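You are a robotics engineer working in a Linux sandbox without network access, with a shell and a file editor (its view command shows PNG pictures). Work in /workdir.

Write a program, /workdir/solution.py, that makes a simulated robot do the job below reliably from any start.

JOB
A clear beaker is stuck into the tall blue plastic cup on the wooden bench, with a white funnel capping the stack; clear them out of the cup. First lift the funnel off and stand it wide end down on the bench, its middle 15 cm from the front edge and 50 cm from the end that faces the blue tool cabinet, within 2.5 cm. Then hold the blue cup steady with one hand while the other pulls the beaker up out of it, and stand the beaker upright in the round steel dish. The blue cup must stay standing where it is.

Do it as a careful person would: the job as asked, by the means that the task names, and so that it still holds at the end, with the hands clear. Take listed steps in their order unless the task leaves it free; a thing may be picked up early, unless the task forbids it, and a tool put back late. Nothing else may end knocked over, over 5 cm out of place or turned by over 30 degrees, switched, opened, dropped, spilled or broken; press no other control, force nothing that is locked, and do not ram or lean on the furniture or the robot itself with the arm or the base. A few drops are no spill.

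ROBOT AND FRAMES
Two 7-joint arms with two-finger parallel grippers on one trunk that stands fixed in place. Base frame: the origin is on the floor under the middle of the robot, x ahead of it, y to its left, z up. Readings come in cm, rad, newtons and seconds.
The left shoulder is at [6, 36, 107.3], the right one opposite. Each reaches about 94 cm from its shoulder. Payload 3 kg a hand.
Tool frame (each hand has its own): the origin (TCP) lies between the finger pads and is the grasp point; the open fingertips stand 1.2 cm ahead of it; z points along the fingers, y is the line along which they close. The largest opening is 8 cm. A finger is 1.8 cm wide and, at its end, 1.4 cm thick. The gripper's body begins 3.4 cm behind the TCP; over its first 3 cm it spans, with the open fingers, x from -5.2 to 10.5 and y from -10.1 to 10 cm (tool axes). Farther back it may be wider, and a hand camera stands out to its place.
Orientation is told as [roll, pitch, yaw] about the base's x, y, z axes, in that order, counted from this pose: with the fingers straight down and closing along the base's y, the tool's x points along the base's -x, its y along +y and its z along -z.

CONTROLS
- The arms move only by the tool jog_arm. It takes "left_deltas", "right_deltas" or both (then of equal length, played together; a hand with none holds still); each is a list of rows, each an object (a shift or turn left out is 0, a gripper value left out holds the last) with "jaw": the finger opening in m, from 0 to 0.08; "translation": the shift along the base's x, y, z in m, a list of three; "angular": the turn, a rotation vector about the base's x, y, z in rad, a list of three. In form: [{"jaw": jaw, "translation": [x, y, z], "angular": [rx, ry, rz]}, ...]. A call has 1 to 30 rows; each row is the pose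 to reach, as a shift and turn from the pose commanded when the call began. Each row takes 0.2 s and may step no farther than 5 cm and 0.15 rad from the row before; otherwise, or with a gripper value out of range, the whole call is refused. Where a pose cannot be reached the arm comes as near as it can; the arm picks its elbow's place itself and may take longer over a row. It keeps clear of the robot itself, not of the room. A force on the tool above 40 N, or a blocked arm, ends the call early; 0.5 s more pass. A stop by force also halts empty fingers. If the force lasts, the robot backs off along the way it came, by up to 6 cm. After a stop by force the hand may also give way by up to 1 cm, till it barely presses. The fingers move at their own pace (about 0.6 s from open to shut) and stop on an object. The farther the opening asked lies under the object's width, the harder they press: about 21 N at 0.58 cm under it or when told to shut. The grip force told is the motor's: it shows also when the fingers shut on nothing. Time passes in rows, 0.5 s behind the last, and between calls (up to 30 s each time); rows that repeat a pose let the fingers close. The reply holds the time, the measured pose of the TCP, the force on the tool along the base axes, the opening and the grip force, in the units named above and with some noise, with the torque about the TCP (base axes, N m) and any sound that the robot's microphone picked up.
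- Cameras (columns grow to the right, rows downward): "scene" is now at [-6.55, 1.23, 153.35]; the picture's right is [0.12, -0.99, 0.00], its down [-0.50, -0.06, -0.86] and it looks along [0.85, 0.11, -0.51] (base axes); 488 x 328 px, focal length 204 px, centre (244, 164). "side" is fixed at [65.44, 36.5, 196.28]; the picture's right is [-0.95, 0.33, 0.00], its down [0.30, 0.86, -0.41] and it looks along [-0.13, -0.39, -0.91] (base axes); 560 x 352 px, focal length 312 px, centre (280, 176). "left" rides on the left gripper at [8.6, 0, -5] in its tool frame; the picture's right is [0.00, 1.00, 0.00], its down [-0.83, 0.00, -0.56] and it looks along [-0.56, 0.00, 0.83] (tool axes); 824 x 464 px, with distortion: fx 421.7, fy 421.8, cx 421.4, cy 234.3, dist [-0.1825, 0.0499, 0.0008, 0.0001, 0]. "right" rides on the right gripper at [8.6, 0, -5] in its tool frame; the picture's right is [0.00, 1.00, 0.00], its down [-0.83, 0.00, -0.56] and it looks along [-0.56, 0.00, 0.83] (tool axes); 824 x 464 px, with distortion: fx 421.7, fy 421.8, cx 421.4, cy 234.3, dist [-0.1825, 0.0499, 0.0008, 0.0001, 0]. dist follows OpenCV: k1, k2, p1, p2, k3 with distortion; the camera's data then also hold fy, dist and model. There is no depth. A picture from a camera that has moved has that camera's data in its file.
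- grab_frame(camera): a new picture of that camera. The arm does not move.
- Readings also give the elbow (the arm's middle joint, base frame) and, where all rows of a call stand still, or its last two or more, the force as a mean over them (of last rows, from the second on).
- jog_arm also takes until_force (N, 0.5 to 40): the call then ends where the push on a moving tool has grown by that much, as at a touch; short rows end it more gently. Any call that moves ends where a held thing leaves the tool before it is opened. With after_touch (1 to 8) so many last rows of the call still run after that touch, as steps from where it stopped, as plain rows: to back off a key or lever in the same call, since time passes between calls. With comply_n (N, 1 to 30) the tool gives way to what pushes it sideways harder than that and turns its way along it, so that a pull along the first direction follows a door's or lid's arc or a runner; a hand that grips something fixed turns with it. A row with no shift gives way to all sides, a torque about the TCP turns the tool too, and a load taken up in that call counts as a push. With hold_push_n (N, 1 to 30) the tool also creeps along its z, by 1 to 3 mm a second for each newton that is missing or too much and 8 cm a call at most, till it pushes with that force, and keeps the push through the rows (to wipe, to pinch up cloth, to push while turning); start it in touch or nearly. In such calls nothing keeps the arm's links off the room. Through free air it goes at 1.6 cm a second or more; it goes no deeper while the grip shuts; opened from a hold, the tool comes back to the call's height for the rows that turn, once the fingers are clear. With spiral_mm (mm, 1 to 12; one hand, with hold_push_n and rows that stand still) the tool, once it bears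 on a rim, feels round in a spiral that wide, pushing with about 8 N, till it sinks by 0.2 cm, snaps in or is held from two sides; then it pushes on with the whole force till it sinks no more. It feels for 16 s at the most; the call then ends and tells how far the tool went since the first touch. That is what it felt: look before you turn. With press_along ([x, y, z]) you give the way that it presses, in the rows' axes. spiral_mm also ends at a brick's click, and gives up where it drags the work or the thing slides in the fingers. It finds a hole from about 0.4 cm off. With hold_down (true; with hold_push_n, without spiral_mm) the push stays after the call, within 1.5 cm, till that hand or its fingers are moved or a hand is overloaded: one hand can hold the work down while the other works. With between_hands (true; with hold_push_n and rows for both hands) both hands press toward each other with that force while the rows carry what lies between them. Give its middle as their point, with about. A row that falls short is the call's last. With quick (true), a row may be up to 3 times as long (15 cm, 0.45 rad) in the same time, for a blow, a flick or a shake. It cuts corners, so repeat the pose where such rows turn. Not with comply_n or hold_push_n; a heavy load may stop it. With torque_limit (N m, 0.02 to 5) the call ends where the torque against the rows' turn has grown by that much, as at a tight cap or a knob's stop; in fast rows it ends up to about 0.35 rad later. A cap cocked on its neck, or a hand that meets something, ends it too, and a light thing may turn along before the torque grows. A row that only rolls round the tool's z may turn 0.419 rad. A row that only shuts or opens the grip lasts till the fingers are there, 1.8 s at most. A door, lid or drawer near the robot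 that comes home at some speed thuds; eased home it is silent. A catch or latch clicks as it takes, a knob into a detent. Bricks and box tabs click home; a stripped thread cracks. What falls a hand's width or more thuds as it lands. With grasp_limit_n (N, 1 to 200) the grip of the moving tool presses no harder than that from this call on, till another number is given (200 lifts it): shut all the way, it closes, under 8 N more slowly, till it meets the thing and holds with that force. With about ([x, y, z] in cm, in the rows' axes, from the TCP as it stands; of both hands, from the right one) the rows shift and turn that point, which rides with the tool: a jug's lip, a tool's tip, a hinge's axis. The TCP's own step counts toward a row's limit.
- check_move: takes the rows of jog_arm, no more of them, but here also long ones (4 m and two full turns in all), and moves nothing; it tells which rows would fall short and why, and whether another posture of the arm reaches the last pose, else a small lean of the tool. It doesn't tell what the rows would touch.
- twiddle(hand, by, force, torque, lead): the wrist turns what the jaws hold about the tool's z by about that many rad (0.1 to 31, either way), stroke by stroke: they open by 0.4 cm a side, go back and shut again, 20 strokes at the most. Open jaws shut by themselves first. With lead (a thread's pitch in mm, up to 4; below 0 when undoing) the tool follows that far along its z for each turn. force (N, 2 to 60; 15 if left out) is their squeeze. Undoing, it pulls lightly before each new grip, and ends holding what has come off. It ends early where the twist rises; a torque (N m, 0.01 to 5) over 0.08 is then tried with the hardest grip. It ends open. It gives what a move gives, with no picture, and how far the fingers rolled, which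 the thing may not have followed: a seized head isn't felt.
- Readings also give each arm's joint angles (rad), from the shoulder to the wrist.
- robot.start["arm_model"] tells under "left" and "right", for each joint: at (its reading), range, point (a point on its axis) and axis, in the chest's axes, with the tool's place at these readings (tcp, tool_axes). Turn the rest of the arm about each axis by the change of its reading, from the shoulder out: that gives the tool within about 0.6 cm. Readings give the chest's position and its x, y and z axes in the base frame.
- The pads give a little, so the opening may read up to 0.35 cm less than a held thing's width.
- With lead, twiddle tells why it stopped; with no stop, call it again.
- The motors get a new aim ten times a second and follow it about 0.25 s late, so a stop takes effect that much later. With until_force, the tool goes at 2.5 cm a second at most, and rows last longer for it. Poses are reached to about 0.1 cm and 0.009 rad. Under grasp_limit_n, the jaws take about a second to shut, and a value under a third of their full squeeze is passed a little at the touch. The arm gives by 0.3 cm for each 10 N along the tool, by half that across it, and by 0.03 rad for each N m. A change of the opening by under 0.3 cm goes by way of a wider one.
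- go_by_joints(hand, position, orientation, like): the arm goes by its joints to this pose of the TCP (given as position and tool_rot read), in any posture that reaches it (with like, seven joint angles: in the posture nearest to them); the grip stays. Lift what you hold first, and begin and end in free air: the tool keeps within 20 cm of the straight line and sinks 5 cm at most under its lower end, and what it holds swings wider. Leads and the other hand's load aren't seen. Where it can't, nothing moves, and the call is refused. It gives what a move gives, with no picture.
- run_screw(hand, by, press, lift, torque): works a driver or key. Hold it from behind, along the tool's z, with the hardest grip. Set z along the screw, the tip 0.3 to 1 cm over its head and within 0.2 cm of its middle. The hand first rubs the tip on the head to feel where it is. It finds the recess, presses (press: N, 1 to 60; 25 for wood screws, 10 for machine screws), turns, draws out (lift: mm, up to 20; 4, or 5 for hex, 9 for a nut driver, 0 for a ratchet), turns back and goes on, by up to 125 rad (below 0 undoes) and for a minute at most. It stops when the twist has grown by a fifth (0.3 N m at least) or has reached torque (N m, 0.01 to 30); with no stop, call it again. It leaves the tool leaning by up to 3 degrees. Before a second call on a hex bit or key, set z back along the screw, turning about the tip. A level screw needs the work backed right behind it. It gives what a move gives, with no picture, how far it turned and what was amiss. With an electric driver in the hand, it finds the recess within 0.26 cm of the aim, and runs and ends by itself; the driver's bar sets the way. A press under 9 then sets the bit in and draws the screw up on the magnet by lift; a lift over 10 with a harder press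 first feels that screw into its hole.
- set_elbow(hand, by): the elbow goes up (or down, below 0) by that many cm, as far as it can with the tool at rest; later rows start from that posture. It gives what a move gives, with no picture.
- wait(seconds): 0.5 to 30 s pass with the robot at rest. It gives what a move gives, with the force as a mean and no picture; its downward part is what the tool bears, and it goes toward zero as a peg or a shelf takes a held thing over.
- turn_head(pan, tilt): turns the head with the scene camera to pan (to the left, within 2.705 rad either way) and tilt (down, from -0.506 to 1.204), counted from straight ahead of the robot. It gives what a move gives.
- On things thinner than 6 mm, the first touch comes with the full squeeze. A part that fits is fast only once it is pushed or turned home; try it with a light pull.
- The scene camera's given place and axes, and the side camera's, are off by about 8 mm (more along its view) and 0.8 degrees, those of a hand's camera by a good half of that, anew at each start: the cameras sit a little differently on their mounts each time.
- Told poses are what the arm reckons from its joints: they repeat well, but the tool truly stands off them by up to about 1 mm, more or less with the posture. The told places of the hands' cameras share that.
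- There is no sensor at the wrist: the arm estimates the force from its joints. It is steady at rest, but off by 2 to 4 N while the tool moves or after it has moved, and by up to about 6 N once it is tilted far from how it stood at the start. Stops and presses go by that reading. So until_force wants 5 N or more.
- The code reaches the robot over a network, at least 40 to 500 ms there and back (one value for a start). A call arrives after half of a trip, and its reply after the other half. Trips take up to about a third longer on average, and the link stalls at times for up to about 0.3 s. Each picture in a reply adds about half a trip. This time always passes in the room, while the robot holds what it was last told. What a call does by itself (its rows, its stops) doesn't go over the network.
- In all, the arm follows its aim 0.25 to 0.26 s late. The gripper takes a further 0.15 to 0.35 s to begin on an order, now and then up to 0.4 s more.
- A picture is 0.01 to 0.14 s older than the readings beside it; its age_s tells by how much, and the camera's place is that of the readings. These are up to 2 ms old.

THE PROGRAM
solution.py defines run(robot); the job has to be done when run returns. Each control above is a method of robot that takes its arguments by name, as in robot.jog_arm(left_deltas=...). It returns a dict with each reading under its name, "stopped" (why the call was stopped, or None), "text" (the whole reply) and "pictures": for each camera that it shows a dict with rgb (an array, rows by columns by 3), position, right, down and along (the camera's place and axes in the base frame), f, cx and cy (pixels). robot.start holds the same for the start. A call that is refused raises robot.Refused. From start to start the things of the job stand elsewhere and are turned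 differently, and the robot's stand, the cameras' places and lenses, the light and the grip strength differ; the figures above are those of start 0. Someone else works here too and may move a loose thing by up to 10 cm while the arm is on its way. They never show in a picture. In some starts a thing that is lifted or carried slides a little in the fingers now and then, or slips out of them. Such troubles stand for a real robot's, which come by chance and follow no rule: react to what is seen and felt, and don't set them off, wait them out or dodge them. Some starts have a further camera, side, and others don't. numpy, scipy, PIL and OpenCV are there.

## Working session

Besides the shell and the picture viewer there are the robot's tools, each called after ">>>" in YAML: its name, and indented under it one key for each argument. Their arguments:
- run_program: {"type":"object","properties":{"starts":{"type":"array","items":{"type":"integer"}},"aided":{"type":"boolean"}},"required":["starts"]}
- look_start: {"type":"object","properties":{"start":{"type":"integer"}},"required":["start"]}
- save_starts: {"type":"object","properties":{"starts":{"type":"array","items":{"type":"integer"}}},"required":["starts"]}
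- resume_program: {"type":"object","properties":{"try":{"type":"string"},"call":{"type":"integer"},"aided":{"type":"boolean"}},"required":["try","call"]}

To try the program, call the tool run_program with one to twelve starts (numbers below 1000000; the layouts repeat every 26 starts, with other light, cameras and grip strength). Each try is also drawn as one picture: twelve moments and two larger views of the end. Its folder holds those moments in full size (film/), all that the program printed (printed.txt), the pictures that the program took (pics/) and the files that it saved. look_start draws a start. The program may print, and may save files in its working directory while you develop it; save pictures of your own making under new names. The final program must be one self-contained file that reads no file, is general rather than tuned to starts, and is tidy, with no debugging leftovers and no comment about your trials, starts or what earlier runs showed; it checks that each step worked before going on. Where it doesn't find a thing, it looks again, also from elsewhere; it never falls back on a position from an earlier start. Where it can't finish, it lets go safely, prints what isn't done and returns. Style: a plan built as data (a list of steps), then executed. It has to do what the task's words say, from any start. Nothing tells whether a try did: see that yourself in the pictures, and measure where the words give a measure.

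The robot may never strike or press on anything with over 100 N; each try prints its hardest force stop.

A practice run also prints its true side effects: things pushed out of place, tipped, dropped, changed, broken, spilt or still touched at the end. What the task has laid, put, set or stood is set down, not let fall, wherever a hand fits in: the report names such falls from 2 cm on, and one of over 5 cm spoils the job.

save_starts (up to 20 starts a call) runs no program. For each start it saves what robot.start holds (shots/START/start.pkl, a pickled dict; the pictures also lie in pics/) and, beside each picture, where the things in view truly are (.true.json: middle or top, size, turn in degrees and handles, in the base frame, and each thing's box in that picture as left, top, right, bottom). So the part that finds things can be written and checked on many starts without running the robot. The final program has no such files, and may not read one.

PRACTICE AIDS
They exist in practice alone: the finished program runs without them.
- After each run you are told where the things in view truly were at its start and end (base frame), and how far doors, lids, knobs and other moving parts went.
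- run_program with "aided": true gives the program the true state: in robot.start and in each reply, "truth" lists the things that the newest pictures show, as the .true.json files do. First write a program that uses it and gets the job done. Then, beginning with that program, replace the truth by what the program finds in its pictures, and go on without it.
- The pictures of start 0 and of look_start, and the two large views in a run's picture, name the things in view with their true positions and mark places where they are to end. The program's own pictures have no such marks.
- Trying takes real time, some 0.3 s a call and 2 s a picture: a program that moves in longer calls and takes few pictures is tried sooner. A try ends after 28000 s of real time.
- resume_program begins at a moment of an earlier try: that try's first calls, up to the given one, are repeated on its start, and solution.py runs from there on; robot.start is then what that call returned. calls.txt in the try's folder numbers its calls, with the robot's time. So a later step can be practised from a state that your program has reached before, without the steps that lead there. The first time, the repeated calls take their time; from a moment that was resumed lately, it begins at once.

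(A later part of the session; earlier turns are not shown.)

```bash
cd /workdir && cat src/a_head.py src/b1_view.py src/b2_bench.py
```

```text
"""Clear a funnel and a stuck beaker out of a cup with two arms.

Lengths are in cm and angles in rad, in the robot's base frame.
"""
import itertools
import warnings
from collections import Counter
from contextlib import suppress
from dataclasses import astuple, dataclass, replace
from functools import cached_property

import cv2
import numpy as np
from scipy import ndimage
from scipy.spatial.transform import Rotation

HANDS = ("left", "right")
OTHER = {"left": "right", "right": "left"}
SIDE = {"left": 1.0, "right": -1.0}
UP = np.array([0.0, 0.0, 1.0])
FINGERS_DOWN = np.diag([-1.0, 1.0, -1.0])


class Setback(Exception):
    """A step did not work out and may be tried again."""


def unit(vectors):
    return vectors / np.maximum(np.linalg.norm(vectors, axis=-1, keepdims=True), 1e-9)


def turned(rotvec):
    return Rotation.from_rotvec(rotvec).as_matrix()


def turn_between(start, end):
    """The rotation vector, in base axes, from one orientation to another."""
    return Rotation.from_matrix(end @ np.swapaxes(start, -1, -2)).as_rotvec()


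def level(heading):
    """The level unit vector(s) with that heading."""
    return np.stack([np.cos(heading), np.sin(heading), np.zeros_like(heading)], -1)


def aimed(heading, dip, camera_up=False):
    """Tool axes with the fingers along a heading, dipped under level, and closing level."""
    heading, dip = np.asarray(heading, float), np.asarray(dip, float)
    z = level(heading) * np.cos(dip)[..., None] - UP * np.sin(dip)[..., None]
    y = level(heading + np.pi / 2) * np.where(camera_up, -1.0, 1.0)[..., None]
    return np.stack([np.cross(y, z), y, z], -1)


def bearing(start, end):
    return np.arctan2(end[1] - start[1], end[0] - start[0])


def apart(a, b):
    """The level distance of two points."""
    return float(np.hypot(a[0] - b[0], a[1] - b[1]))


# ---------------------------------------------------------------- pictures

WOOD_WARMTH = 0.36  # the wood's red less its blue, as a share of its brightness


@dataclass(eq=False)
class View:
    """One picture, with the camera's told place and colours put right by its mount and cast."""
    camera: str
    picture: dict
    told: tuple           # the camera's place and axes
    blockers: np.ndarray  # balls (x, y, z, radius) that may hide things
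    pads: np.ndarray      # the outlines of the finger pads of the camera's own hand
    mount: np.ndarray     # shift and turn, in the camera's own axes
    cast: float

    def __post_init__(self):
        picture, (place, axes) = self.picture, self.told
        self.origin, self.axes = place + axes @ self.mount[:3], axes @ turned(self.mount[3:])
        self.focal = np.array([picture["f"], picture.get("fy", picture["f"])])
        self.centre = np.array([picture["cx"], picture["cy"]]) - 0.5
        self.dist = np.array(picture.get("dist", np.zeros(5)), float)
        self.size = np.array(picture["rgb"].shape[1::-1])

    def project(self, points):
        """Pixel places of points; those behind or far beside the camera land far outside."""
        local = (points - self.origin) @ self.axes
        flat = local[..., :2] / np.maximum(local[..., 2:], 1e-3)
        squared = np.minimum((flat ** 2).sum(-1, keepdims=True), 4.0)
        k1, k2, p1, p2, k3 = self.dist
        gain = 1 + squared * (k1 + squared * (k2 + squared * k3)) + 2 * flat @ [[p2], [p1]]
        return np.clip((flat * gain + squared * [p2, p1]) * self.focal + self.centre, -9999, 9999)

    @cached_property
    def colours(self):
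        balance = np.exp([-self.cast / 2, 0, self.cast / 2]).astype(np.float32)
        return (cv2.GaussianBlur(self.picture["rgb"].astype(np.float32), (0, 0), 0.7) + 8) * balance

    @cached_property
    def light(self):
        return self.colours.mean(-1)

    @cached_property
    def tint(self):
        return cv2.GaussianBlur(self.colours[..., 0] - self.colours[..., 2], (0, 0), 0.7) / WOOD_WARMTH

    @cached_property
    def warmth(self):
        """About 1 on wood, 0 on grey or white and -1 on the blue cup."""
        return self.tint / cv2.GaussianBlur(self.light, (0, 0), 0.7)

    @cached_property
    def hidden_beyond(self):
        """For each pixel, the distance beyond which a blocker hides things."""
        depth = np.full(self.size[::-1], np.inf, np.float32)
        rays = self.blockers[:, :3] - self.origin
        distances = np.linalg.norm(rays, axis=1)
        for index in np.argsort(-distances):
            ray, distance, radius = rays[index], distances[index], self.blockers[index, 3]
            if ray @ self.axes[:, 2] > 0.3 * distance > 0.35 * radius:
                rim = ray + circle(ray / distance, 16) * radius / np.sqrt(1 - (radius / distance) ** 2)
                cv2.fillConvexPoly(depth, np.rint(self.project(self.origin + rim)).astype(np.int32), distance)
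        return depth

    def frames(self, pixels):
        return ((pixels > 2) & (pixels < self.size - 3)).all(-1)

    def shows(self, points):
        pixels = self.project(points)
        near = np.linalg.norm(points - self.origin, axis=-1) < pick(self.hidden_beyond, pixels)
        return self.frames(pixels) & near

    def trace(self, outline):
        """Pixel places and outward pixel normals of an outline's rows (point, tangent, outward)."""
        points, tangents, outwards = np.moveaxis(outline, -2, 0)
        pixels = self.project(points)
        normals = unit(self.project(points + 0.02 * tangents) - pixels)[..., ::-1] * [1, -1]
        side = ((self.project(points + 0.02 * outwards) - pixels) * normals).sum(-1, keepdims=True)
        return pixels, normals * np.sign(side)


def camera_pose(picture):
    return np.array(picture["position"], float), np.array([picture[way] for way in ("right", "down", "along")]).T


def circle(axis, count):
    """Unit vectors all round an axis."""
    first = unit(np.cross(axis, np.eye(3)[np.argmin(np.abs(axis))]))
    angles = np.arange(count)[:, None] * 2 * np.pi / count
    return first * np.cos(angles) + np.cross(axis, first) * np.sin(angles)


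def pick(image, pixels):
    """The image's values at the nearest pixels."""
    column, row = np.moveaxis(np.clip(pixels + 0.5, 0, np.array(image.shape[1::-1]) - 1).astype(int), -1, 0)
    return image[row, column]


def straight_edge(start, end, outward, count):
    """The outline rows of a straight edge."""
    points = np.linspace(start, end, count)
    return np.stack(np.broadcast_arrays(points, unit(points[-1] - points[0]), outward), 1)


def growing_darker(light, tint):
    return -rise(light) / 0.2


def growing_lighter(light, tint):
    return rise(light) / 0.2


def growing_warmer(light, tint):
    return rise(tint) / 0.3


def growing_cooler(light, tint):
    return -rise(tint) / 0.3


def any_change(light, tint):
    return np.hypot(rise(light) / 0.15, np.maximum(rise(tint), 0) / 0.25)


def dark_line(light, tint):
    return (np.minimum(np.roll(light, 4, 1), np.roll(light, -4, 1)) - light) / 0.08


def rise(values):
    """How much the values that Edges.near samples grow outward over two pixels."""
    return np.roll(values, -2, 1) - np.roll(values, 2, 1)


@dataclass
class Edges:
    """Edges found in a picture for the rows of an outline; the weights run from 0 to 1."""
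    pixels: np.ndarray
    normals: np.ndarray
    weights: np.ndarray

    @classmethod
    def near(cls, view, pixels, normals, reach, kind):
        """Find where kind(light, tint) peaks along the normals, within reach of the pixels."""
        steps = np.arange(-reach - 2, reach + 2.1, 0.5)
        places = (pixels[:, None] + steps[:, None] * normals[:, None]).transpose(2, 0, 1)[::-1]
        light, tint = (ndimage.map_coordinates(image, places, order=1, mode="nearest")
                       for image in (view.light, view.tint))
        brightness = light.mean(1, keepdims=True)
        strengths = kind(light / brightness, tint / brightness)
        best = 4 + strengths[:, 4:-4].argmax(1)
        before, peak, after = (strengths[np.arange(len(best)), best + step] for step in (-1, 0, 1))
        shift = np.clip((before - after) / np.minimum(before + after - 2 * peak, -1e-6) / 4, -0.25, 0.25)
        found = pixels + (steps[best] + shift)[:, None] * normals
        return cls(found, normals, np.clip(peak, 0, 1) * (peak >= np.maximum(before, after)) * view.frames(found))

    def misfit(self, pixels):
        return ((pixels - self.pixels) * self.normals).sum(1) * self.weights


def best_fit(misfit, start, guess, spread):
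    """The values that make a misfit small, leaving outliers aside and keeping near a guess."""
    values = np.array(start, float)
    for scale in (4.0, 2.0, 1.0, 0.7):
        errors = misfit(values)
        slopes = np.array([misfit(values + step) - errors for step in np.diag(1e-3 * spread)]) * 1e3
        weighted = slopes / (1 + (errors / scale) ** 2)
        values = values - spread * np.linalg.solve(weighted @ slopes.T + np.eye(len(values)),
                                                   weighted @ errors + (values - guess) / spread)
    return values


# ---------------------------------------------------------------- the bench and the cameras' mounts

FROM_FRONT_EDGE, FROM_CABINET_END = 15.0, 50.0
BENCH_HEIGHT, BOARD_THICKNESS, BEVEL = 90.0, 4.0, 0.4
BOARD_POINTS = (90, 60, 40, 40)  # looked for on its front, back, right and left edge
# Edges of a dark finger pad in the tool frame, y counted from its face: start, end, outward, points.
PAD_EDGES = [
    ((0.70, 0.34, 1.19), (0.70, 0.80, 1.19), (0.6, 0, 0.8), 12),
    ((0.90, 0.94, -0.32), (0.90, 0.94, 0.85), (0, 1, 0), 14),
    ((0.75, 0.83, -0.47), (-0.60, 0.83, -0.47), (0, 1, 0), 12),
    ((-0.91, 0.22, -0.44), (-0.91, 0.72, -0.44), (-0.6, 0, -0.8), 6)]
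MOUNT_SPREAD = np.array([0.27, 0.27, 0.55, 0.005, 0.005, 0.005])
CAMERAS = (*HANDS, "scene")


@dataclass
class Bench:
    """The bench's board. Its edges are measured along its own axes: inward, and to the left."""
    yaw: float
    front: float
    back: float
    right: float
    left: float
    top: float = BENCH_HEIGHT
    thickness: float = BOARD_THICKNESS

    @cached_property
    def axes(self):
        return turned(self.yaw * UP)

    def place(self, inward, leftward):
        return np.stack(np.broadcast_arrays(inward, leftward, self.top), -1) @ self.axes.T

    def grid(self, step, margin):
        inward = np.arange(self.front + margin, self.back - margin, step)
        return self.place(inward[:, None], np.arange(self.right + margin, self.left - margin, step))

    def distance(self, points):
        """Distance of points from the bench and from the wall behind it."""
        inward = points @ self.axes[:, 0]
        out, over = self.front - inward, points[..., 2] - self.top
        board = np.hypot(np.maximum(out, 0), np.maximum(over, 0)) + np.minimum(np.maximum(out, over), 0)
        return np.minimum(board, self.back - inward)

    def outline(self):
        """Where the wood ends, seen from above and in front."""
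        inward, leftward = self.axes.T[:2]
        front, back = (self.place(edge, [self.right + 3, self.left - 3])
                       for edge in (self.front, self.back - BEVEL))
        right, left = (self.place([self.front + 2, self.back - 2], edge)
                       for edge in (self.right + BEVEL, self.left - BEVEL))
        edges = (front - self.thickness * UP, -inward), (back, inward), (right, -leftward), (left, leftward)
        return np.concatenate([straight_edge(*ends, outward, count)
                               for (ends, outward), count in zip(edges, BOARD_POINTS)])


def colour_cast(view):
    """The warmth that grey has in a picture which shows much grey and much wood."""
    counts, bounds = np.histogram(view.warmth * WOOD_WARMTH + view.cast, np.arange(-0.5, 1.0, 0.01))
    counts, gap = ndimage.gaussian_filter1d(counts.astype(float), 3), round(100 * WOOD_WARMTH)
    return bounds[np.argmax(counts[:-gap] * counts[gap:])] + 0.005


def best_span(places, scores):
    """The range of places whose scores add up to the most, and that sum."""
    low = places.min()
    sums = np.append(0, np.cumsum(np.bincount((places - low).astype(int), scores)))
    end = np.argmax(sums - np.minimum.accumulate(sums))
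    start = np.argmin(sums[:end + 1])
    return low + start, low + end, sums[end] - sums[start]


def rough_bench(views):
    """The rectangle at bench height that best covers what the pictures show as wood."""
    grid = np.stack(np.broadcast_arrays(np.arange(20, 160)[:, None], np.arange(-130, 130), BENCH_HEIGHT), -1)
    points = grid.reshape(-1, 3)
    votes = np.array([view.shows(points) * np.sign(pick(view.warmth, view.project(points)) - 0.5) for view in views])
    scores = np.sign(votes.sum(0))
    # In front, the board's face and the shelf under it show wood too, but not to all cameras alike.
    wary = np.where(votes.min(0) < 0, -0.6, votes.max(0))
    candidates = []
    for yaw in np.radians(np.arange(-20, 21)):
        inward, leftward, _ = (points @ turned(yaw * UP)).T
        front, back, right, left = 60, 100, -200, 200
        for _ in range(2):
            right, left, _ = best_span(leftward, scores * (inward > front) * (inward < back))
            between = (leftward > right) * (leftward < left)
            (front, _, total), (_, back, _) = best_span(inward, wary * between), best_span(inward, scores * between)
        candidates.append((total, yaw, front + 1, back, right, left))
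    bench = Bench(*max(candidates)[1:])
    if bench.back - bench.front < 30 or bench.left - bench.right < 80:
        raise Setback("the bench was not found")
    return bench


def pad_outlines(place, axes, width):
    """The outlines of the two finger pads of a hand."""
    rows = np.concatenate([straight_edge(*edge) for edge in PAD_EDGES])
    rows[:, 0, 1] += width / 2
    rows = np.stack([rows, rows * [1, -1, 1]]) @ axes.T
    rows[:, :, 0] += place
    return rows


def rough_mount(views):
    """The mount that puts a hand's pads where the pictures of its camera show them."""
    shifts = np.stack(np.meshgrid(np.arange(-60, 61), np.arange(-70, 71)), -1).reshape(-1, 1, 2)
    found = []
    for finger in range(2):
        score = 0
        for view in views:
            pixels, normals = view.trace(view.pads[finger])
            outer, inner = (pick(view.light, pixels + shifts + step * normals) for step in (2, -2))
            score = score + (np.clip(np.log(outer / inner), -0.3, 0.7) * view.frames(pixels + shifts)).sum(1)
        found.append((pixels + shifts[score.argmax()], normals, np.ones(len(pixels))))
    edges = Edges(*map(np.concatenate, zip(*found)))
    points = np.concatenate(views[-1].pads)[:, 0]
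    return best_fit(lambda mount: edges.misfit(replace(views[-1], mount=mount).project(points)),
                    views[-1].mount, np.zeros(6), MOUNT_SPREAD)


def calibrate(views):
    """Fit the bench and the cameras' mounts to the edges of the board and of the finger pads."""
    mounts = {"scene": np.zeros(6)}
    for hand in HANDS:
        mounts[hand] = rough_mount([view for view in views if view.camera == hand])
    views = [replace(view, mount=mounts[view.camera]) for view in views]
    pads = [view.pads.reshape(-1, 3, 3) for view in views]
    bench = astuple(rough_bench(views))
    values = np.concatenate([bench] + [mounts[camera] for camera in CAMERAS])
    guess = np.concatenate([bench, np.zeros(18)])
    spread = np.concatenate([[0.05, 3, 3, 3, 3, 1, 0.2], MOUNT_SPREAD, MOUNT_SPREAD, 1.8 * MOUNT_SPREAD])

    def unpack(values):
        return Bench(*values[:7]), dict(zip(CAMERAS, values[7:].reshape(3, 6)))

    def placed(values):
        bench, mounts = unpack(values)
        return bench.outline(), [replace(view, mount=mounts[view.camera]) for view in views]

    def misfit(values):
        board, cameras = placed(values)
        return np.concatenate([edges.misfit(camera.project(rows[:, 0]))
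                               for camera, pad, pair in zip(cameras, pads, found)
                               for edges, rows in zip(pair, (board, pad))])

    for reach in (18, 12, 6, 3, 2):
        board, cameras = placed(values)
        found = []
        for view, camera, pad in zip(views, cameras, pads):
            wood = Edges.near(view, *camera.trace(board), reach, growing_cooler)
            wood.weights *= view.shows(board[:, 0])
            fingers = Edges.near(view, *camera.trace(pad), min(reach, 4), growing_lighter)
            found.append((wood, fingers))
        values = best_fit(misfit, values, guess, spread)
    edge_of = np.repeat(np.arange(4), BOARD_POINTS)
    seen = np.bincount(edge_of, sum(wood.weights > 0.4 for wood, _ in found))
    shown = np.bincount(edge_of, sum(view.shows(board[:, 0]) for view in views))
    if (seen < 0.4 * shown + 10).any():
        raise Setback("the edges of the bench were not found")
    return unpack(values)


def funnel_place(bench, views):
    """The place that the job gives the funnel, measured from the end with the blue cabinet."""
    blueness = []
    for edge, outward in ((bench.right, -1), (bench.left, 1)):
        beside = bench.place(np.linspace(bench.front, bench.back, 12)[:, None], edge + outward * np.arange(8, 40, 4))
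        points = (beside - np.arange(0, 50, 10)[:, None, None, None] * UP).reshape(-1, 3)
        blueness.append(sum((pick(blue(view), view.project(points)) * view.shows(points)).mean()
                            for view in views))
    if max(blueness) < 0.1 + 2 * min(blueness):
        raise Setback("the blue cabinet was not found")
    leftward = bench.right + FROM_CABINET_END if blueness[0] > blueness[1] else bench.left - FROM_CABINET_END
    return bench.place(bench.front + FROM_FRONT_EDGE, leftward)
```

```bash
cd /workdir && cat src/b3_things.py src/c_arm.py
```

```text
# ---------------------------------------------------------------- finding the things

def blue(view):
    return np.clip(-1.5 * view.warmth - 0.3, 0, 1)


def colourless(view):
    return np.clip(1.6 - 2 * np.abs(view.warmth), 0, 1)


def streaked(view):
    """How near each pixel is to a thin dark line."""
    lines = cv2.morphologyEx(np.log(view.light), cv2.MORPH_BLACKHAT, np.ones((5, 5)))
    return cv2.dilate(np.clip(lines / 0.15, 0, 1), np.ones((3, 3)))


@dataclass(frozen=True)
class Shape:
    """A kind of thing that is round about its axis."""
    name: str
    profile: tuple   # (radius, height) of what shows of it, from the foot upward
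    bulk: tuple      # cylinders (radius, low, high) that cover it
    mask: object     # gives an image of how well each pixel suits it, from 0 to 1
    inset: float     # how far inside the outline that mask is read
    edge: object     # what its outline looks like, going outward
    enough: float    # the share of its outline that has to be seen

    @property
    def radius(self):
        return max(radius for radius, _, _ in self.bulk)

    def silhouette(self, eye):
        """Points and tangents of the outline that an eye sees, all in the thing's own frame."""
        corners = np.array(self.profile, float)
        runs = unit(np.diff(corners, axis=0))
        faces = np.vstack([[0, -1], runs[:, ::-1] * [1, -1], [0, 1]])
        rows = []
        for (radius, height), below, above in zip(corners, faces, faces[1:]):
            spokes = circle(UP, round(2 * np.pi * radius / 0.5))
            sight = np.stack([spokes @ eye - radius, np.full(len(spokes), eye[2] - height)])
            if above[1] > below[1]:
                rows += [(radius * spoke + height * UP, np.cross(UP, spoke))
                         for spoke in spokes[(below @ sight > 0) != (above @ sight > 0)]]
        for start, end, run, (out, up) in zip(corners, corners[1:], runs, faces[1:]):
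            for radius, height in np.linspace(start, end, round(np.linalg.norm(end - start) / 0.5) + 2)[1:-1]:
                cosine = (radius - up / out * (eye[2] - height)) / max(np.hypot(*eye[:2]), 1e-6)
                if abs(cosine) < 1:
                    rows += [(radius * spoke + height * UP, run[0] * spoke + run[1] * UP)
                             for spoke in level(bearing((0, 0), eye) + np.arccos(cosine) * np.array([-1, 1]))]
        return np.swapaxes(rows, 0, 1)


CUP = Shape("cup", ((3.24, 0.15), (3.85, 15.0)), ((3.85, 0, 15.0),), blue, 0.7, growing_warmer, 0.45)
DISH = Shape("dish", ((6.95, 5.85), (6.95, 6.0)), ((7.0, 0, 6.0),), colourless, 0.7, growing_warmer, 0.45)
BEAKER = Shape("beaker", ((3.45, 9.39), (3.45, 9.4)), ((3.6, 0, 9.5),), streaked, 0.0, dark_line, 0.35)
FUNNEL = Shape("funnel", ((5.73, 0.0), (5.73, 0.6), (0.84, 7.2), (0.6, 12.5)),
               ((7.8, 0, 1.0), (5.6, 1.0, 2.5), (3.8, 2.5, 5.0), (2.2, 5.0, 7.0), (1.0, 7.0, 12.6)),
               colourless, 0.5, any_change, 0.52)
# How far a fit may take a thing from where it is expected: x, y, z and the two tilts.
STANDING = np.array([2.0, 2.0, 0.1, 1e-4, 1e-4])
PERCHED = np.array([2.0, 2.0, 0.4, 0.05, 0.05])
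BEAKER_IN_CUP, FUNNEL_ON_STACK, DISH_FLOOR = 12.5, 19.0, 0.35  # heights of feet over the bench


@dataclass(frozen=True, eq=False)
class Thing:
    """Where a thing is, and which share of its outline the pictures support."""
    shape: Shape
    foot: np.ndarray
    tilt: tuple = (0.0, 0.0)  # about the base's x and y
    support: float = 0.0

    @cached_property
    def frame(self):
        return turned([*self.tilt, 0])

    @property
    def seen(self):
        return self.support > self.shape.enough

    def at(self, height):
        return self.foot + height * self.frame[:, 2]

    def posts(self):
        """Upright cylinders (x, y, radius, foot, top) that cover it."""
        sine, cosine = np.hypot(*self.frame[:2, 2]), abs(self.frame[2, 2])
        posts = []
        for radius, low, high in self.shape.bulk:
            (x, y, z), half = self.at((low + high) / 2), (high - low) / 2
            rise_ = half * cosine + radius * sine
            posts.append((x, y, max(radius, radius * cosine + half * sine), z - rise_, z + rise_))
        return posts

    def outline(self, eye):
        """The rows (point, tangent, outward) of the outline that an eye sees."""
        eye = (eye - self.foot) @ self.frame
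        points, tangents = self.shape.silhouette(eye)
        low, high = self.shape.profile[0][1], self.shape.profile[-1][1]
        cores = np.clip(points[:, 2:], 0.9 * low + 0.1 * high, 0.1 * low + 0.9 * high) * UP
        outwards = unit(np.cross(tangents, points - eye))
        outwards *= np.sign((outwards * (points - cores)).sum(1, keepdims=True))
        rows = np.stack([points, tangents, outwards], 1) @ self.frame.T
        rows[:, 0] += self.foot
        return rows

    def fitted(self, views, spread=STANDING, reaches=(1.2, 0.5, 0.25)):
        """The thing moved onto the edges near its outline."""
        def moved(values):
            return Thing(self.shape, values[:3], tuple(values[3:]))

        def misfit(values):
            then = moved(values)
            return np.concatenate([edges.misfit(view.project(then.foot + points @ then.frame.T)) / slack
                                   for view, points, edges, slack in found])

        guess = values = np.array([*self.foot, *self.tilt])
        for reach in reaches:
            now, found = moved(values), []
            for view in views:
                rows = now.outline(view.origin)
                rows = rows[view.shows(rows[:, 0])]
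                scale = view.focal[0] / np.linalg.norm(now.at(np.mean(self.shape.profile, 0)[1]) - view.origin)
                edges = Edges.near(view, *view.trace(rows), max(round(reach * scale), 2), self.shape.edge)
                found.append((view, (rows[:, 0] - now.foot) @ now.frame, edges, max(1.0, 0.06 * scale)))
            values = best_fit(misfit, values, guess, spread)
        weights = np.concatenate([edges.weights for _, _, edges, _ in found])
        agreed = (np.abs(misfit(values)) < 1.2 * weights) & (weights > 0.4)
        return replace(moved(values), support=agreed.sum() / max(len(agreed), 40))


def sightings(shape, views, feet, tilt=(0.0, 0.0), count=4):
    """The few likeliest places of a thing, out of a grid of places for its foot."""
    scores = np.zeros(feet.shape[:2])
    for view in views:
        mask = shape.mask(view)
        for row, column in itertools.product(*(range(0, size, 20) for size in scores.shape)):
            tile = np.s_[row:row + 20, column:column + 20]
            middle = feet[tile].mean((0, 1))
            rows = Thing(shape, middle, tilt).outline(view.origin)
            rows = rows[::len(rows) // 20]
            points, outwards = rows[:, 0] + (feet[tile] - middle)[:, :, None], rows[:, 2]
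            inner, outer = (pick(mask, view.project(points + step * outwards)) for step in (-shape.inset, 0.9))
            scores[tile] += ((inner - outer) * view.shows(points)).mean(-1)
    peaks = np.where(scores == ndimage.maximum_filter(scores, 7), scores, -1).ravel()
    return [Thing(shape, feet.reshape(-1, 3)[index], tilt) for index in np.argsort(-peaks)[:count]]


def find(shape, views, bench, perches=()):
    """Look for a thing on its perches, then all over the bench."""
    found = [Thing(shape, foot).fitted(views, PERCHED) for foot in perches]
    if not any(thing.seen for thing in found):
        found = [thing.fitted(views) for thing in sightings(shape, views, bench.grid(1.0, 1.0))]
    best = max(found, key=lambda thing: thing.support)
    if not best.seen:
        raise Setback(f"the {shape.name} was not found")
    return best


def find_all(views, bench):
    cup, dish = find(CUP, views, bench), find(DISH, views, bench)
    funnel = find(FUNNEL, views, bench, [cup.at(FUNNEL_ON_STACK)])
    if funnel.foot[2] > cup.at(BEAKER_IN_CUP)[2]:
        beaker = Thing(BEAKER, cup.at(BEAKER_IN_CUP))
    else:
        beaker = find(BEAKER, views, bench, [cup.at(BEAKER_IN_CUP), dish.at(DISH_FLOOR)])
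    return {thing.shape: thing for thing in (cup, dish, funnel, beaker)}


class Clutter:
    """Whatever else stands on the bench: the space over it through which no picture shows wood."""

    def __init__(self, views, bench, known):
        floor = bench.grid(1.0, 1.5)
        space = floor[:, :, None] + np.arange(1.0, 36.0)[:, None] * UP
        solid = np.ones(space.shape[:3], bool)
        for x, y, radius, _, _ in known:
            solid[np.hypot(floor[..., 0] - x, floor[..., 1] - y) < radius + 1.5] = False
        for view in views:
            hues = np.diff(np.log(cv2.GaussianBlur(view.colours, (0, 0), 0.7)))
            usual = np.median(pick(hues, view.project(floor[view.shows(floor)])), 0)
            wood = ndimage.binary_opening(np.linalg.norm(hues - usual, axis=-1) < 0.12, np.ones((3, 3)))
            solid[solid] = ~(view.shows(space[solid]) & pick(wood, view.project(space[solid])))
        solid[..., 0] = ndimage.binary_opening(solid[..., 0], np.ones((2, 2)))
        self.corner, self.axes = space[0, 0, 0], bench.axes
        self.distances = ndimage.distance_transform_edt(~np.logical_and.accumulate(solid, axis=2)) - 1.0

    def distance(self, points):
        places = (points - self.corner) @ self.axes
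        cells = np.clip(np.rint(places), 0, np.array(self.distances.shape) - 1)
        return np.hypot(self.distances[tuple(np.moveaxis(cells, -1, 0).astype(int))],
                        np.linalg.norm(places - cells, axis=-1))


# ---------------------------------------------------------------- the arms

# Balls that cover the right arm, stretched upward: link, place from the shoulder, radius.
LINK_BALLS = [
    (2, 0, 0, 17, 5.8), (3, 0, 0, 24, 5.8), (3, 8.2, 5.8, 31.6, 5.7), (3, 6, 0, 31.6, 5.8),
    (4, 8.2, -5.8, 31.6, 5.7), (4, 0, 0, 40, 5.8), (5, 0, 0, 47, 5.8), (5, 0, 4.5, 52, 4.8),
    (5, 0, 8, 57, 4.0), (5, 0, 9, 63, 4.0), (5, 0, 8.2, 70, 5.2), (5, 0, 3, 70, 5.4),
    (6, 0, -0.7, 70, 5.2), (6, -4.4, 0, 69.5, 5.2), (6, -8.8, 0, 66.3, 5.0),
    (6, -8.8, 0, 72, 4.8), (7, -8.8, 0, 77.5, 4.7)]
# Balls that cover the hand, in the tool frame: what stands out from it, then palm and fingers.
FITTING_BALLS = [
    (9.2, 0, -6.1, 2.1), (6.6, 0, -7.3, 1.0), (4.3, 0, -8.2, 1.0), (0, -6.2, -12.7, 3.0),
    (0, 6.2, -12.7, 3.0), (-3.6, -3.3, -6.3, 2.0), (-3.6, 0, -6.3, 2.0), (-3.6, 3.3, -6.3, 2.0)]
PALM_BALLS = (
    [(0, y, -5.3, 2.3) for y in np.linspace(-8.2, 8.2, 7)]
    + [(0, y, -8.4, 2.7) for y in np.linspace(-7.9, 7.9, 6)]
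    + [(0, y, 0.3, 1.1) for y in (-4.7, 4.7)] + [(0, y, -1.8, 1.3) for y in (-5.2, 5.2)])
STRAIGHT_ELBOW, FOLDED_ELBOW = 0.467, 2.7


class Arm:
    """Kinematics and bulk of one arm, for many postures at once."""

    def __init__(self, hand, readings):
        model = readings["arm_model"][hand]
        chest, axes = np.array(readings["chest position"]), np.array(readings["chest axes"])
        self.hand = hand
        self.at = np.array(model["at"])
        self.low, self.high = np.array(model["range"]).T
        self.points = np.array(model["point"]) @ axes + chest
        self.axes = unit(np.array(model["axis"]) @ axes)
        self.skews = np.cross(np.eye(3), self.axes[:, None])
        self.tcp = np.array(model["tcp"]) @ axes + chest
        self.tool = Rotation.from_matrix((np.array(model["tool_axes"]) @ axes).T).as_matrix()
        self.shoulder = self.points[0]

        stretched = self.frames(np.zeros((1, 7)))
        balls = []
        for link, x, y, z, radius in LINK_BALLS:
            turn, shift = (part[0] for part in stretched[link - 1])
            place = self.shoulder + [x, -SIDE[hand] * y, z]
            balls.append((link - 1, *turn.T @ (place - shift), radius))
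        for *place, radius in FITTING_BALLS + PALM_BALLS:
            balls.append((6, *self.tcp + self.tool @ place, radius))
        balls = np.array(balls)
        self.ball_links, self.ball_places, self.radii = balls[:, 0], balls[:, 1:4], balls[:, 4]

    def frames(self, joints):
        turn, shift, frames = np.eye(3), np.zeros(3), []
        for angle, point, skew in zip((joints - self.at).T, self.points, self.skews):
            angle = angle[:, None, None]
            after = turn @ (np.eye(3) + np.sin(angle) * skew + (1 - np.cos(angle)) * (skew @ skew))
            turn, shift = after, shift + turn @ point - after @ point
            frames.append((turn, shift))
        return frames

    def pose(self, joints):
        turn, shift = self.frames(joints)[-1]
        return turn @ self.tcp + shift, turn @ self.tool

    def balls(self, joints):
        return np.concatenate(
            [self.ball_places[self.ball_links == link] @ turn.transpose(0, 2, 1) + shift[:, None]
             for link, (turn, shift) in enumerate(self.frames(joints))], 1)

    def bulk(self, joints):
        """The balls (x, y, z, radius) of one posture."""
        return np.column_stack([self.balls(joints[None])[0], self.radii])

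    def solve(self, joints, place, axes, rounds):
        """Go toward the poses by least joint motion, as the robot does; also tell the miss."""
        for round_ in range(rounds + 1):
            frames = self.frames(joints)
            turn, shift = frames[-1]
            tcp = turn @ self.tcp + shift
            error = np.hstack([(place - tcp) / 100, turn_between(turn @ self.tool, axes)])
            if round_ == rounds:
                return joints, np.linalg.norm(error * [100, 100, 100, 15, 15, 15], axis=1)
            spins = np.stack([r @ axis for (r, _), axis in zip(frames, self.axes)], 1)
            hubs = np.stack([r @ point + t for (r, t), point in zip(frames, self.points)], 1)
            effect = np.concatenate([np.cross(spins, tcp[:, None] - hubs) / 100, spins], 2)
            weights = np.linalg.solve(effect.transpose(0, 2, 1) @ effect + 2e-5 * np.eye(6),
                                      error[..., None])
            step = (effect @ weights)[..., 0]
            step *= 0.4 / np.maximum(np.abs(step).max(1, keepdims=True), 0.4)
            joints = np.clip(joints + step, self.low, self.high)

    def follow(self, joints, poses):
        """The postures along straight tool moves through the poses, and the worst miss."""
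        track, worst = [joints], np.zeros(len(joints))
        for place, axes in poses:
            start, start_axes = self.pose(joints)
            shift, turn = place - start, turn_between(start_axes, axes)
            length = np.maximum(np.linalg.norm(shift, axis=1) / 3.5, np.linalg.norm(turn, axis=1) / 0.2)
            count = int(np.ceil(max(np.percentile(length, 90), 1)))
            for part in np.arange(1, count + 1) / count:
                joints, miss = self.solve(joints, start + shift * part, turned(turn * part) @ start_axes, 3)
                track.append(joints)
                worst = np.maximum(worst, miss)
        return np.stack(track, 1), worst

    def guesses(self, place, rng):
        """Varied postures that point the arm roughly at the places."""
        spread = rng.normal(size=(len(place), 7)) * [0, 0.35, 0.8, 0.35, 0, 0.4, 0]
        joints = spread + [0, 0.6, 0, 1.6, 0, 0.6, 0]
        joints[:, 0] = -SIDE[self.hand] * bearing(self.shoulder, place.T) - 0.6 * joints[:, 2]
        for wrist in (4, 6):
            joints[:, wrist] = rng.uniform(self.low[wrist], self.high[wrist], len(place))
        return np.clip(joints, self.low, self.high)

    def slack(self, joints):
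        """How far the nearest joint is from the end of its range."""
        return np.minimum(joints - self.low, self.high - joints).min(-1)


# ---------------------------------------------------------------- keeping clear

MAST = [(-7.0, 0.0, 4.0, 70.0, 150.0), (-8.0, 0.0, 9.0, 145.0, 165.0)]


def post_distance(points, post):
    """Distance of points from an upright cylinder (x, y, radius, foot, top); below 0 inside."""
    x, y, radius, foot, top = post
    out = np.hypot(points[..., 0] - x, points[..., 1] - y) - radius
    over = np.maximum(foot - points[..., 2], points[..., 2] - top)
    return np.hypot(np.maximum(out, 0), np.maximum(over, 0)) + np.minimum(np.maximum(out, over), 0)


@dataclass
class Room:
    """What an arm has to keep clear of. Palm and fingers may go near the handled posts."""
    bench: Bench
    clutter: Clutter
    posts: list
    handled: list
    other_arm: np.ndarray  # its balls (x, y, z, radius)

    def distance(self, points):
        """Distance of points from what stands on the bench, the handled posts aside."""
        return np.min([self.clutter.distance(points)] + [post_distance(points, post) for post in self.posts], 0)

    def clearance(self, arm, joints):
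        """The least gap in each posture."""
        balls = arm.balls(joints.reshape(-1, 7)).astype(np.float32)
        gaps = np.minimum(self.bench.distance(balls), self.distance(balls))
        for post in MAST:
            gaps = np.minimum(gaps, post_distance(balls, post))
        bulk = slice(0, -len(PALM_BALLS))
        for post in self.handled:
            gaps[:, bulk] = np.minimum(gaps[:, bulk], post_distance(balls[:, bulk], post) + 0.7)
        for ball in self.other_arm.astype(np.float32):
            offset = balls - ball[:3]
            gaps = np.minimum(gaps, np.sqrt(np.einsum("...i,...i", offset, offset)) - ball[3] - 0.7)
        return (gaps - arm.radii).min(1).reshape(joints.shape[:-1])


@dataclass
class Move:
    """A chosen way of doing something: its settings, the posture at its key pose, its cost."""
    hand: str
    settings: dict
    joints: np.ndarray
    entry: np.ndarray
    cost: float


def search(arm, joints_now, ranges, layout, rng, samples=1500):
    """The cheapest Move within the ranges of its settings, or None.

    layout(settings) gives the key pose, the ways that lead on from it as (poses, room) with
    the way in (backward) first, and the cost of the settings themselves.
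    """
    low, high = np.array(list(ranges.values()), float).T
    values = rng.uniform(low, high, (samples, len(low)))
    joints = arm.guesses(layout(dict(zip(ranges, values.T)))[0][0], rng)
    best = None
    for rounds, spread in ((30, 0.12), (14, 0.06), (12, 0.03), (10, 0.0)):
        key, ways, _ = layout(dict(zip(ranges, values.T)))
        joints, miss = arm.solve(joints, *key, rounds)
        near = np.argsort(miss)[:max(int((miss < 0.1).sum()), 40)]
        values, joints, miss = values[near], joints[near], miss[near]
        rough = miss + strain(arm, joints[:, None], ways[0][1].clearance(arm, joints))
        near = np.argsort(rough)[:220]
        values, joints, miss = values[near], joints[near], miss[near]

        _, ways, cost = layout(dict(zip(ranges, values.T)))
        tracks, gap = [], np.inf
        for poses, room in ways:
            track, worst = arm.follow(joints, poses)
            tracks.append(track)
            miss, gap = np.maximum(miss, worst), np.minimum(gap, room.clearance(arm, track).min(1))
        entry, every = tracks[0][:, -1], np.concatenate(tracks, 1)
        travel = sum(np.linalg.norm(np.diff(track, axis=1), axis=2).sum(1) for track in tracks)
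        cost = (cost + strain(arm, every, gap) + 5 * miss + 0.08 * travel
                + 0.08 * np.linalg.norm(entry - joints_now, axis=1))
        sound = (miss < 0.08) & (gap > 0.4) & (arm.slack(every).min(1) > 0.02)
        order = np.argsort(cost + 10 * ~sound)
        first = order[0]
        if sound[first] and (best is None or cost[first] < best.cost):
            best = Move(arm.hand, dict(zip(ranges, values[first])), joints[first], entry[first], cost[first])
        parents = np.repeat(order[:25], 8)
        values = np.clip(values[parents] + rng.normal(size=(len(parents), len(low))) * spread * (high - low),
                         low, high)
        joints = joints[parents] + rng.normal(size=(len(parents), 7)) * 2 * spread
    return best


def strain(arm, track, gap):
    """What it costs to pass near obstacles, near the joints' ends or with a stretched arm."""
    bend = np.maximum(track[..., 3].min(1) - STRAIGHT_ELBOW, 0)
    return (4 * np.exp(-np.maximum(gap, 0) / 1.2) - np.minimum(gap, 0)
            + 3 * np.exp(-arm.slack(track).min(1) / 0.1) + 3 * np.exp(-bend / 0.15))


def joint_route(arm, start, end, room, rng):
    """Postures that lead from start to end in straight joint moves through free air, or None."""
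    ends = np.array([start, end])
    end_gaps = room.clearance(arm, ends)

    def free(froms, tos, margin):
        tracks = np.linspace(froms, tos, int(np.abs(tos - froms).max() / 0.1) + 4, axis=1)
        away = np.linalg.norm(tracks[:, :, None] - ends, axis=-1)
        wanted = np.minimum(margin, (end_gaps - 0.3 + 4 * away).min(-1))
        return (room.clearance(arm, tracks) >= wanted).all(1)

    for margin in (4.0, 2.5, 2.5, 2.0, 1.5):
        trees = [[start]], [[end]]
        for _ in range(8):
            pairs = list(itertools.product(*trees))
            pairs = [pairs[index] for index in rng.permutation(len(pairs))[:40]]
            tips = np.array([(out[-1], back[-1]) for out, back in pairs])
            routes = [np.array(out + back[::-1])
                      for out, back in itertools.compress(pairs, free(tips[:, 0], tips[:, 1], margin))]
            if routes:
                route, kept = min(routes, key=lambda r: np.linalg.norm(np.diff(r, axis=0), axis=1).sum()), []
                while len(route) > 1:
                    seen = free(np.tile(route[0], (len(route) - 1, 1)), route[1:], margin)
                    route = route[1 + np.flatnonzero(seen).max(initial=0):]
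                    kept.append(route[0])
                return kept
            for tree in trees:
                paths = [tree[index] for index in rng.integers(len(tree), size=120)]
                froms = np.array([path[-1] for path in paths])
                tos = np.clip(froms + 0.3 * rng.normal(size=froms.shape), arm.low + 0.1, arm.high - 0.1)
                worth = np.minimum(room.clearance(arm, tos), 12) - 3 * np.linalg.norm(tos - ends.mean(0), axis=1)
                good = np.flatnonzero(free(froms, tos, margin) & (tos[:, 3] < FOLDED_ELBOW))
                tree[:] = [paths[i] + [tos[i]] for i in good[np.argsort(-worth[good])[:12]]] + tree[:3]
    return None
```

```bash
cd /workdir && cat src/d_body.py
```

```text
# ---------------------------------------------------------------- driving the robot

class Body:
    """The robot's controls, with its latest readings and the poses that it was told."""

    def __init__(self, robot):
        self.robot = robot
        self.readings = dict(robot.start)
        self.arms = {hand: Arm(hand, robot.start) for hand in HANDS}
        self.told = {hand: self.pose(hand) for hand in HANDS}

    def call(self, control, **arguments):
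        try:
            reply = getattr(self.robot, control)(**arguments)
        except self.robot.Refused as refusal:
            raise Setback(f"{control} was refused: {refusal}") from refusal
        self.readings.update(reply)
        return reply

    def pose(self, hand):
        turn = Rotation.from_euler("xyz", self.readings[f"{hand}_tool_rot"]).as_matrix()
        return np.array(self.readings[f"{hand}_position"]), turn @ FINGERS_DOWN

    def joints(self, hand):
        return np.array(self.readings[f"{hand}_joint angles"])

    def width(self, hand):
        return self.readings[f"{hand}_gripper_width"]

    def settle(self, hand, goal, stopped):
        """Note which pose the hand is now told to keep, after a move toward the goal."""
        place, axes = self.pose(hand)
        there = np.linalg.norm(place - goal[0]) < 0.3 and np.linalg.norm(turn_between(axes, goal[1])) < 0.02
        self.told[hand] = goal if there and not stopped else (place, axes)

    def jog(self, hand, place, axes=None, pace=3.5, **limits):
        """Move straight, easing in and out, at most pace cm a row. Tell why it stopped early."""
        start, start_axes = self.told[hand]
        axes = start_axes if axes is None else axes
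        shift, turn = place - start, turn_between(start_axes, axes)
        length = max(np.linalg.norm(shift), np.linalg.norm(turn) / 0.035)
        if length < 0.03:
            return None
        count = int(np.ceil(length / pace * np.pi / 2))
        parts = (1 - np.cos(np.pi * np.arange(count + 1) / count)) / 2
        for first in range(0, count, 30):
            rows = [{"translation": (shift * part / 100).tolist(), "angular": (turn * part).tolist()}
                    for part in parts[first + 1:first + 31] - parts[first]]
            stopped = self.call("jog_arm", **{f"{hand}_deltas": rows}, **limits)["stopped"]
            if stopped:
                break
        self.settle(hand, (place, axes), stopped)
        return stopped

    def jaw(self, hand, opening):
        self.call("jog_arm", **{f"{hand}_deltas": [{"jaw": opening / 100}]})
        return self.width(hand)

    def swing(self, hand, end, splits=4):
        """Go to a posture by the joints, in hops along which the tool runs nearly straight."""
        start = self.joints(hand)
        places, axes = self.arms[hand].pose(np.linspace(start, end, 9))
        stray = np.linalg.norm(places - np.linspace(places[0], places[-1], 9), axis=1).max()
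        if not splits or (stray < 8 and np.abs(end - start).max() < 1.8):
            with warnings.catch_warnings(action="ignore"):
                angles = Rotation.from_matrix(axes[-1] @ FINGERS_DOWN).as_euler("xyz")
            try:
                stopped = self.call("go_by_joints", hand=hand, position=places[-1].tolist(),
                                    orientation=angles.tolist(), like=end.tolist())["stopped"]
            except Setback:
                if not splits:
                    raise
            else:
                self.settle(hand, (places[-1], axes[-1]), stopped)
                if stopped:
                    raise Setback(f"the {hand} arm was stopped on its way: {stopped}")
                return
        self.swing(hand, (start + end) / 2, splits - 1)
        self.swing(hand, end, splits - 1)


# Balls that cover a finger, in the tool frame with y counted from its face.
FINGER_BALLS = [(0.7, 0.3, 1.45), (1.0, -0.8, 1.5), (1.6, -2.2, 1.6), (2.2, -3.4, 1.6)]


class Eyes:
    """Takes pictures, and knows how each camera sits on its mount and tints what it sees."""

    def __init__(self, body):
        self.body = body
        self.mounts, self.casts = dict.fromkeys(CAMERAS, np.zeros(6)), dict.fromkeys(CAMERAS, 0.0)
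        self.seats = {}
        pictures = body.robot.start["pictures"]
        for hand in HANDS:
            (tcp, tool), (place, axes) = body.pose(hand), camera_pose(pictures[hand])
            self.seats[hand] = (place - tcp) @ tool, tool.T @ axes
        self.first_views = [self.view(hand, pictures[hand]) for hand in HANDS]

    def view(self, camera, picture, loads=()):
        """A View of a picture taken in the present posture. loads are the things in the hands."""
        body, told, pads = self.body, camera_pose(picture), np.zeros((0, 3, 3))
        balls = [(*thing.at(height), radius + 0.7) for thing in loads
                 for radius, low, high in thing.shape.bulk for height in np.arange(low + 1, high, 3.5)]
        for hand in HANDS:
            if hand == camera:
                (tcp, tool), (place, axes), width = body.pose(hand), self.seats[hand], body.width(hand)
                told, pads = (tcp + tool @ place, tool @ axes), pad_outlines(tcp, tool, width)
                balls += [(*tcp + tool @ [0, side * (y + width / 2), z], radius)
                          for y, z, radius in FINGER_BALLS for side in (-1, 1)]
            else:
                balls += list(body.arms[hand].bulk(body.joints(hand)) + [0, 0, 0, 0.5])
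        return View(camera, picture, told, np.array(balls), pads, self.mounts[camera], self.casts[camera])

    def look(self, cameras=CAMERAS, loads=()):
        self.body.call("wait", seconds=0.5)
        return [self.view(camera, self.body.call("grab_frame", camera=camera)["pictures"][camera], loads)
                for camera in cameras]

    def size_up(self, views):
        """Set the cameras right by views of the whole bench, and give the bench."""
        self.casts = {view.camera: colour_cast(view) for view in views}
        bench, self.mounts = calibrate(self.set_right(self.first_views + views))
        return bench

    def set_right(self, views):
        return [replace(view, mount=self.mounts[view.camera], cast=self.casts[view.camera]) for view in views]
```

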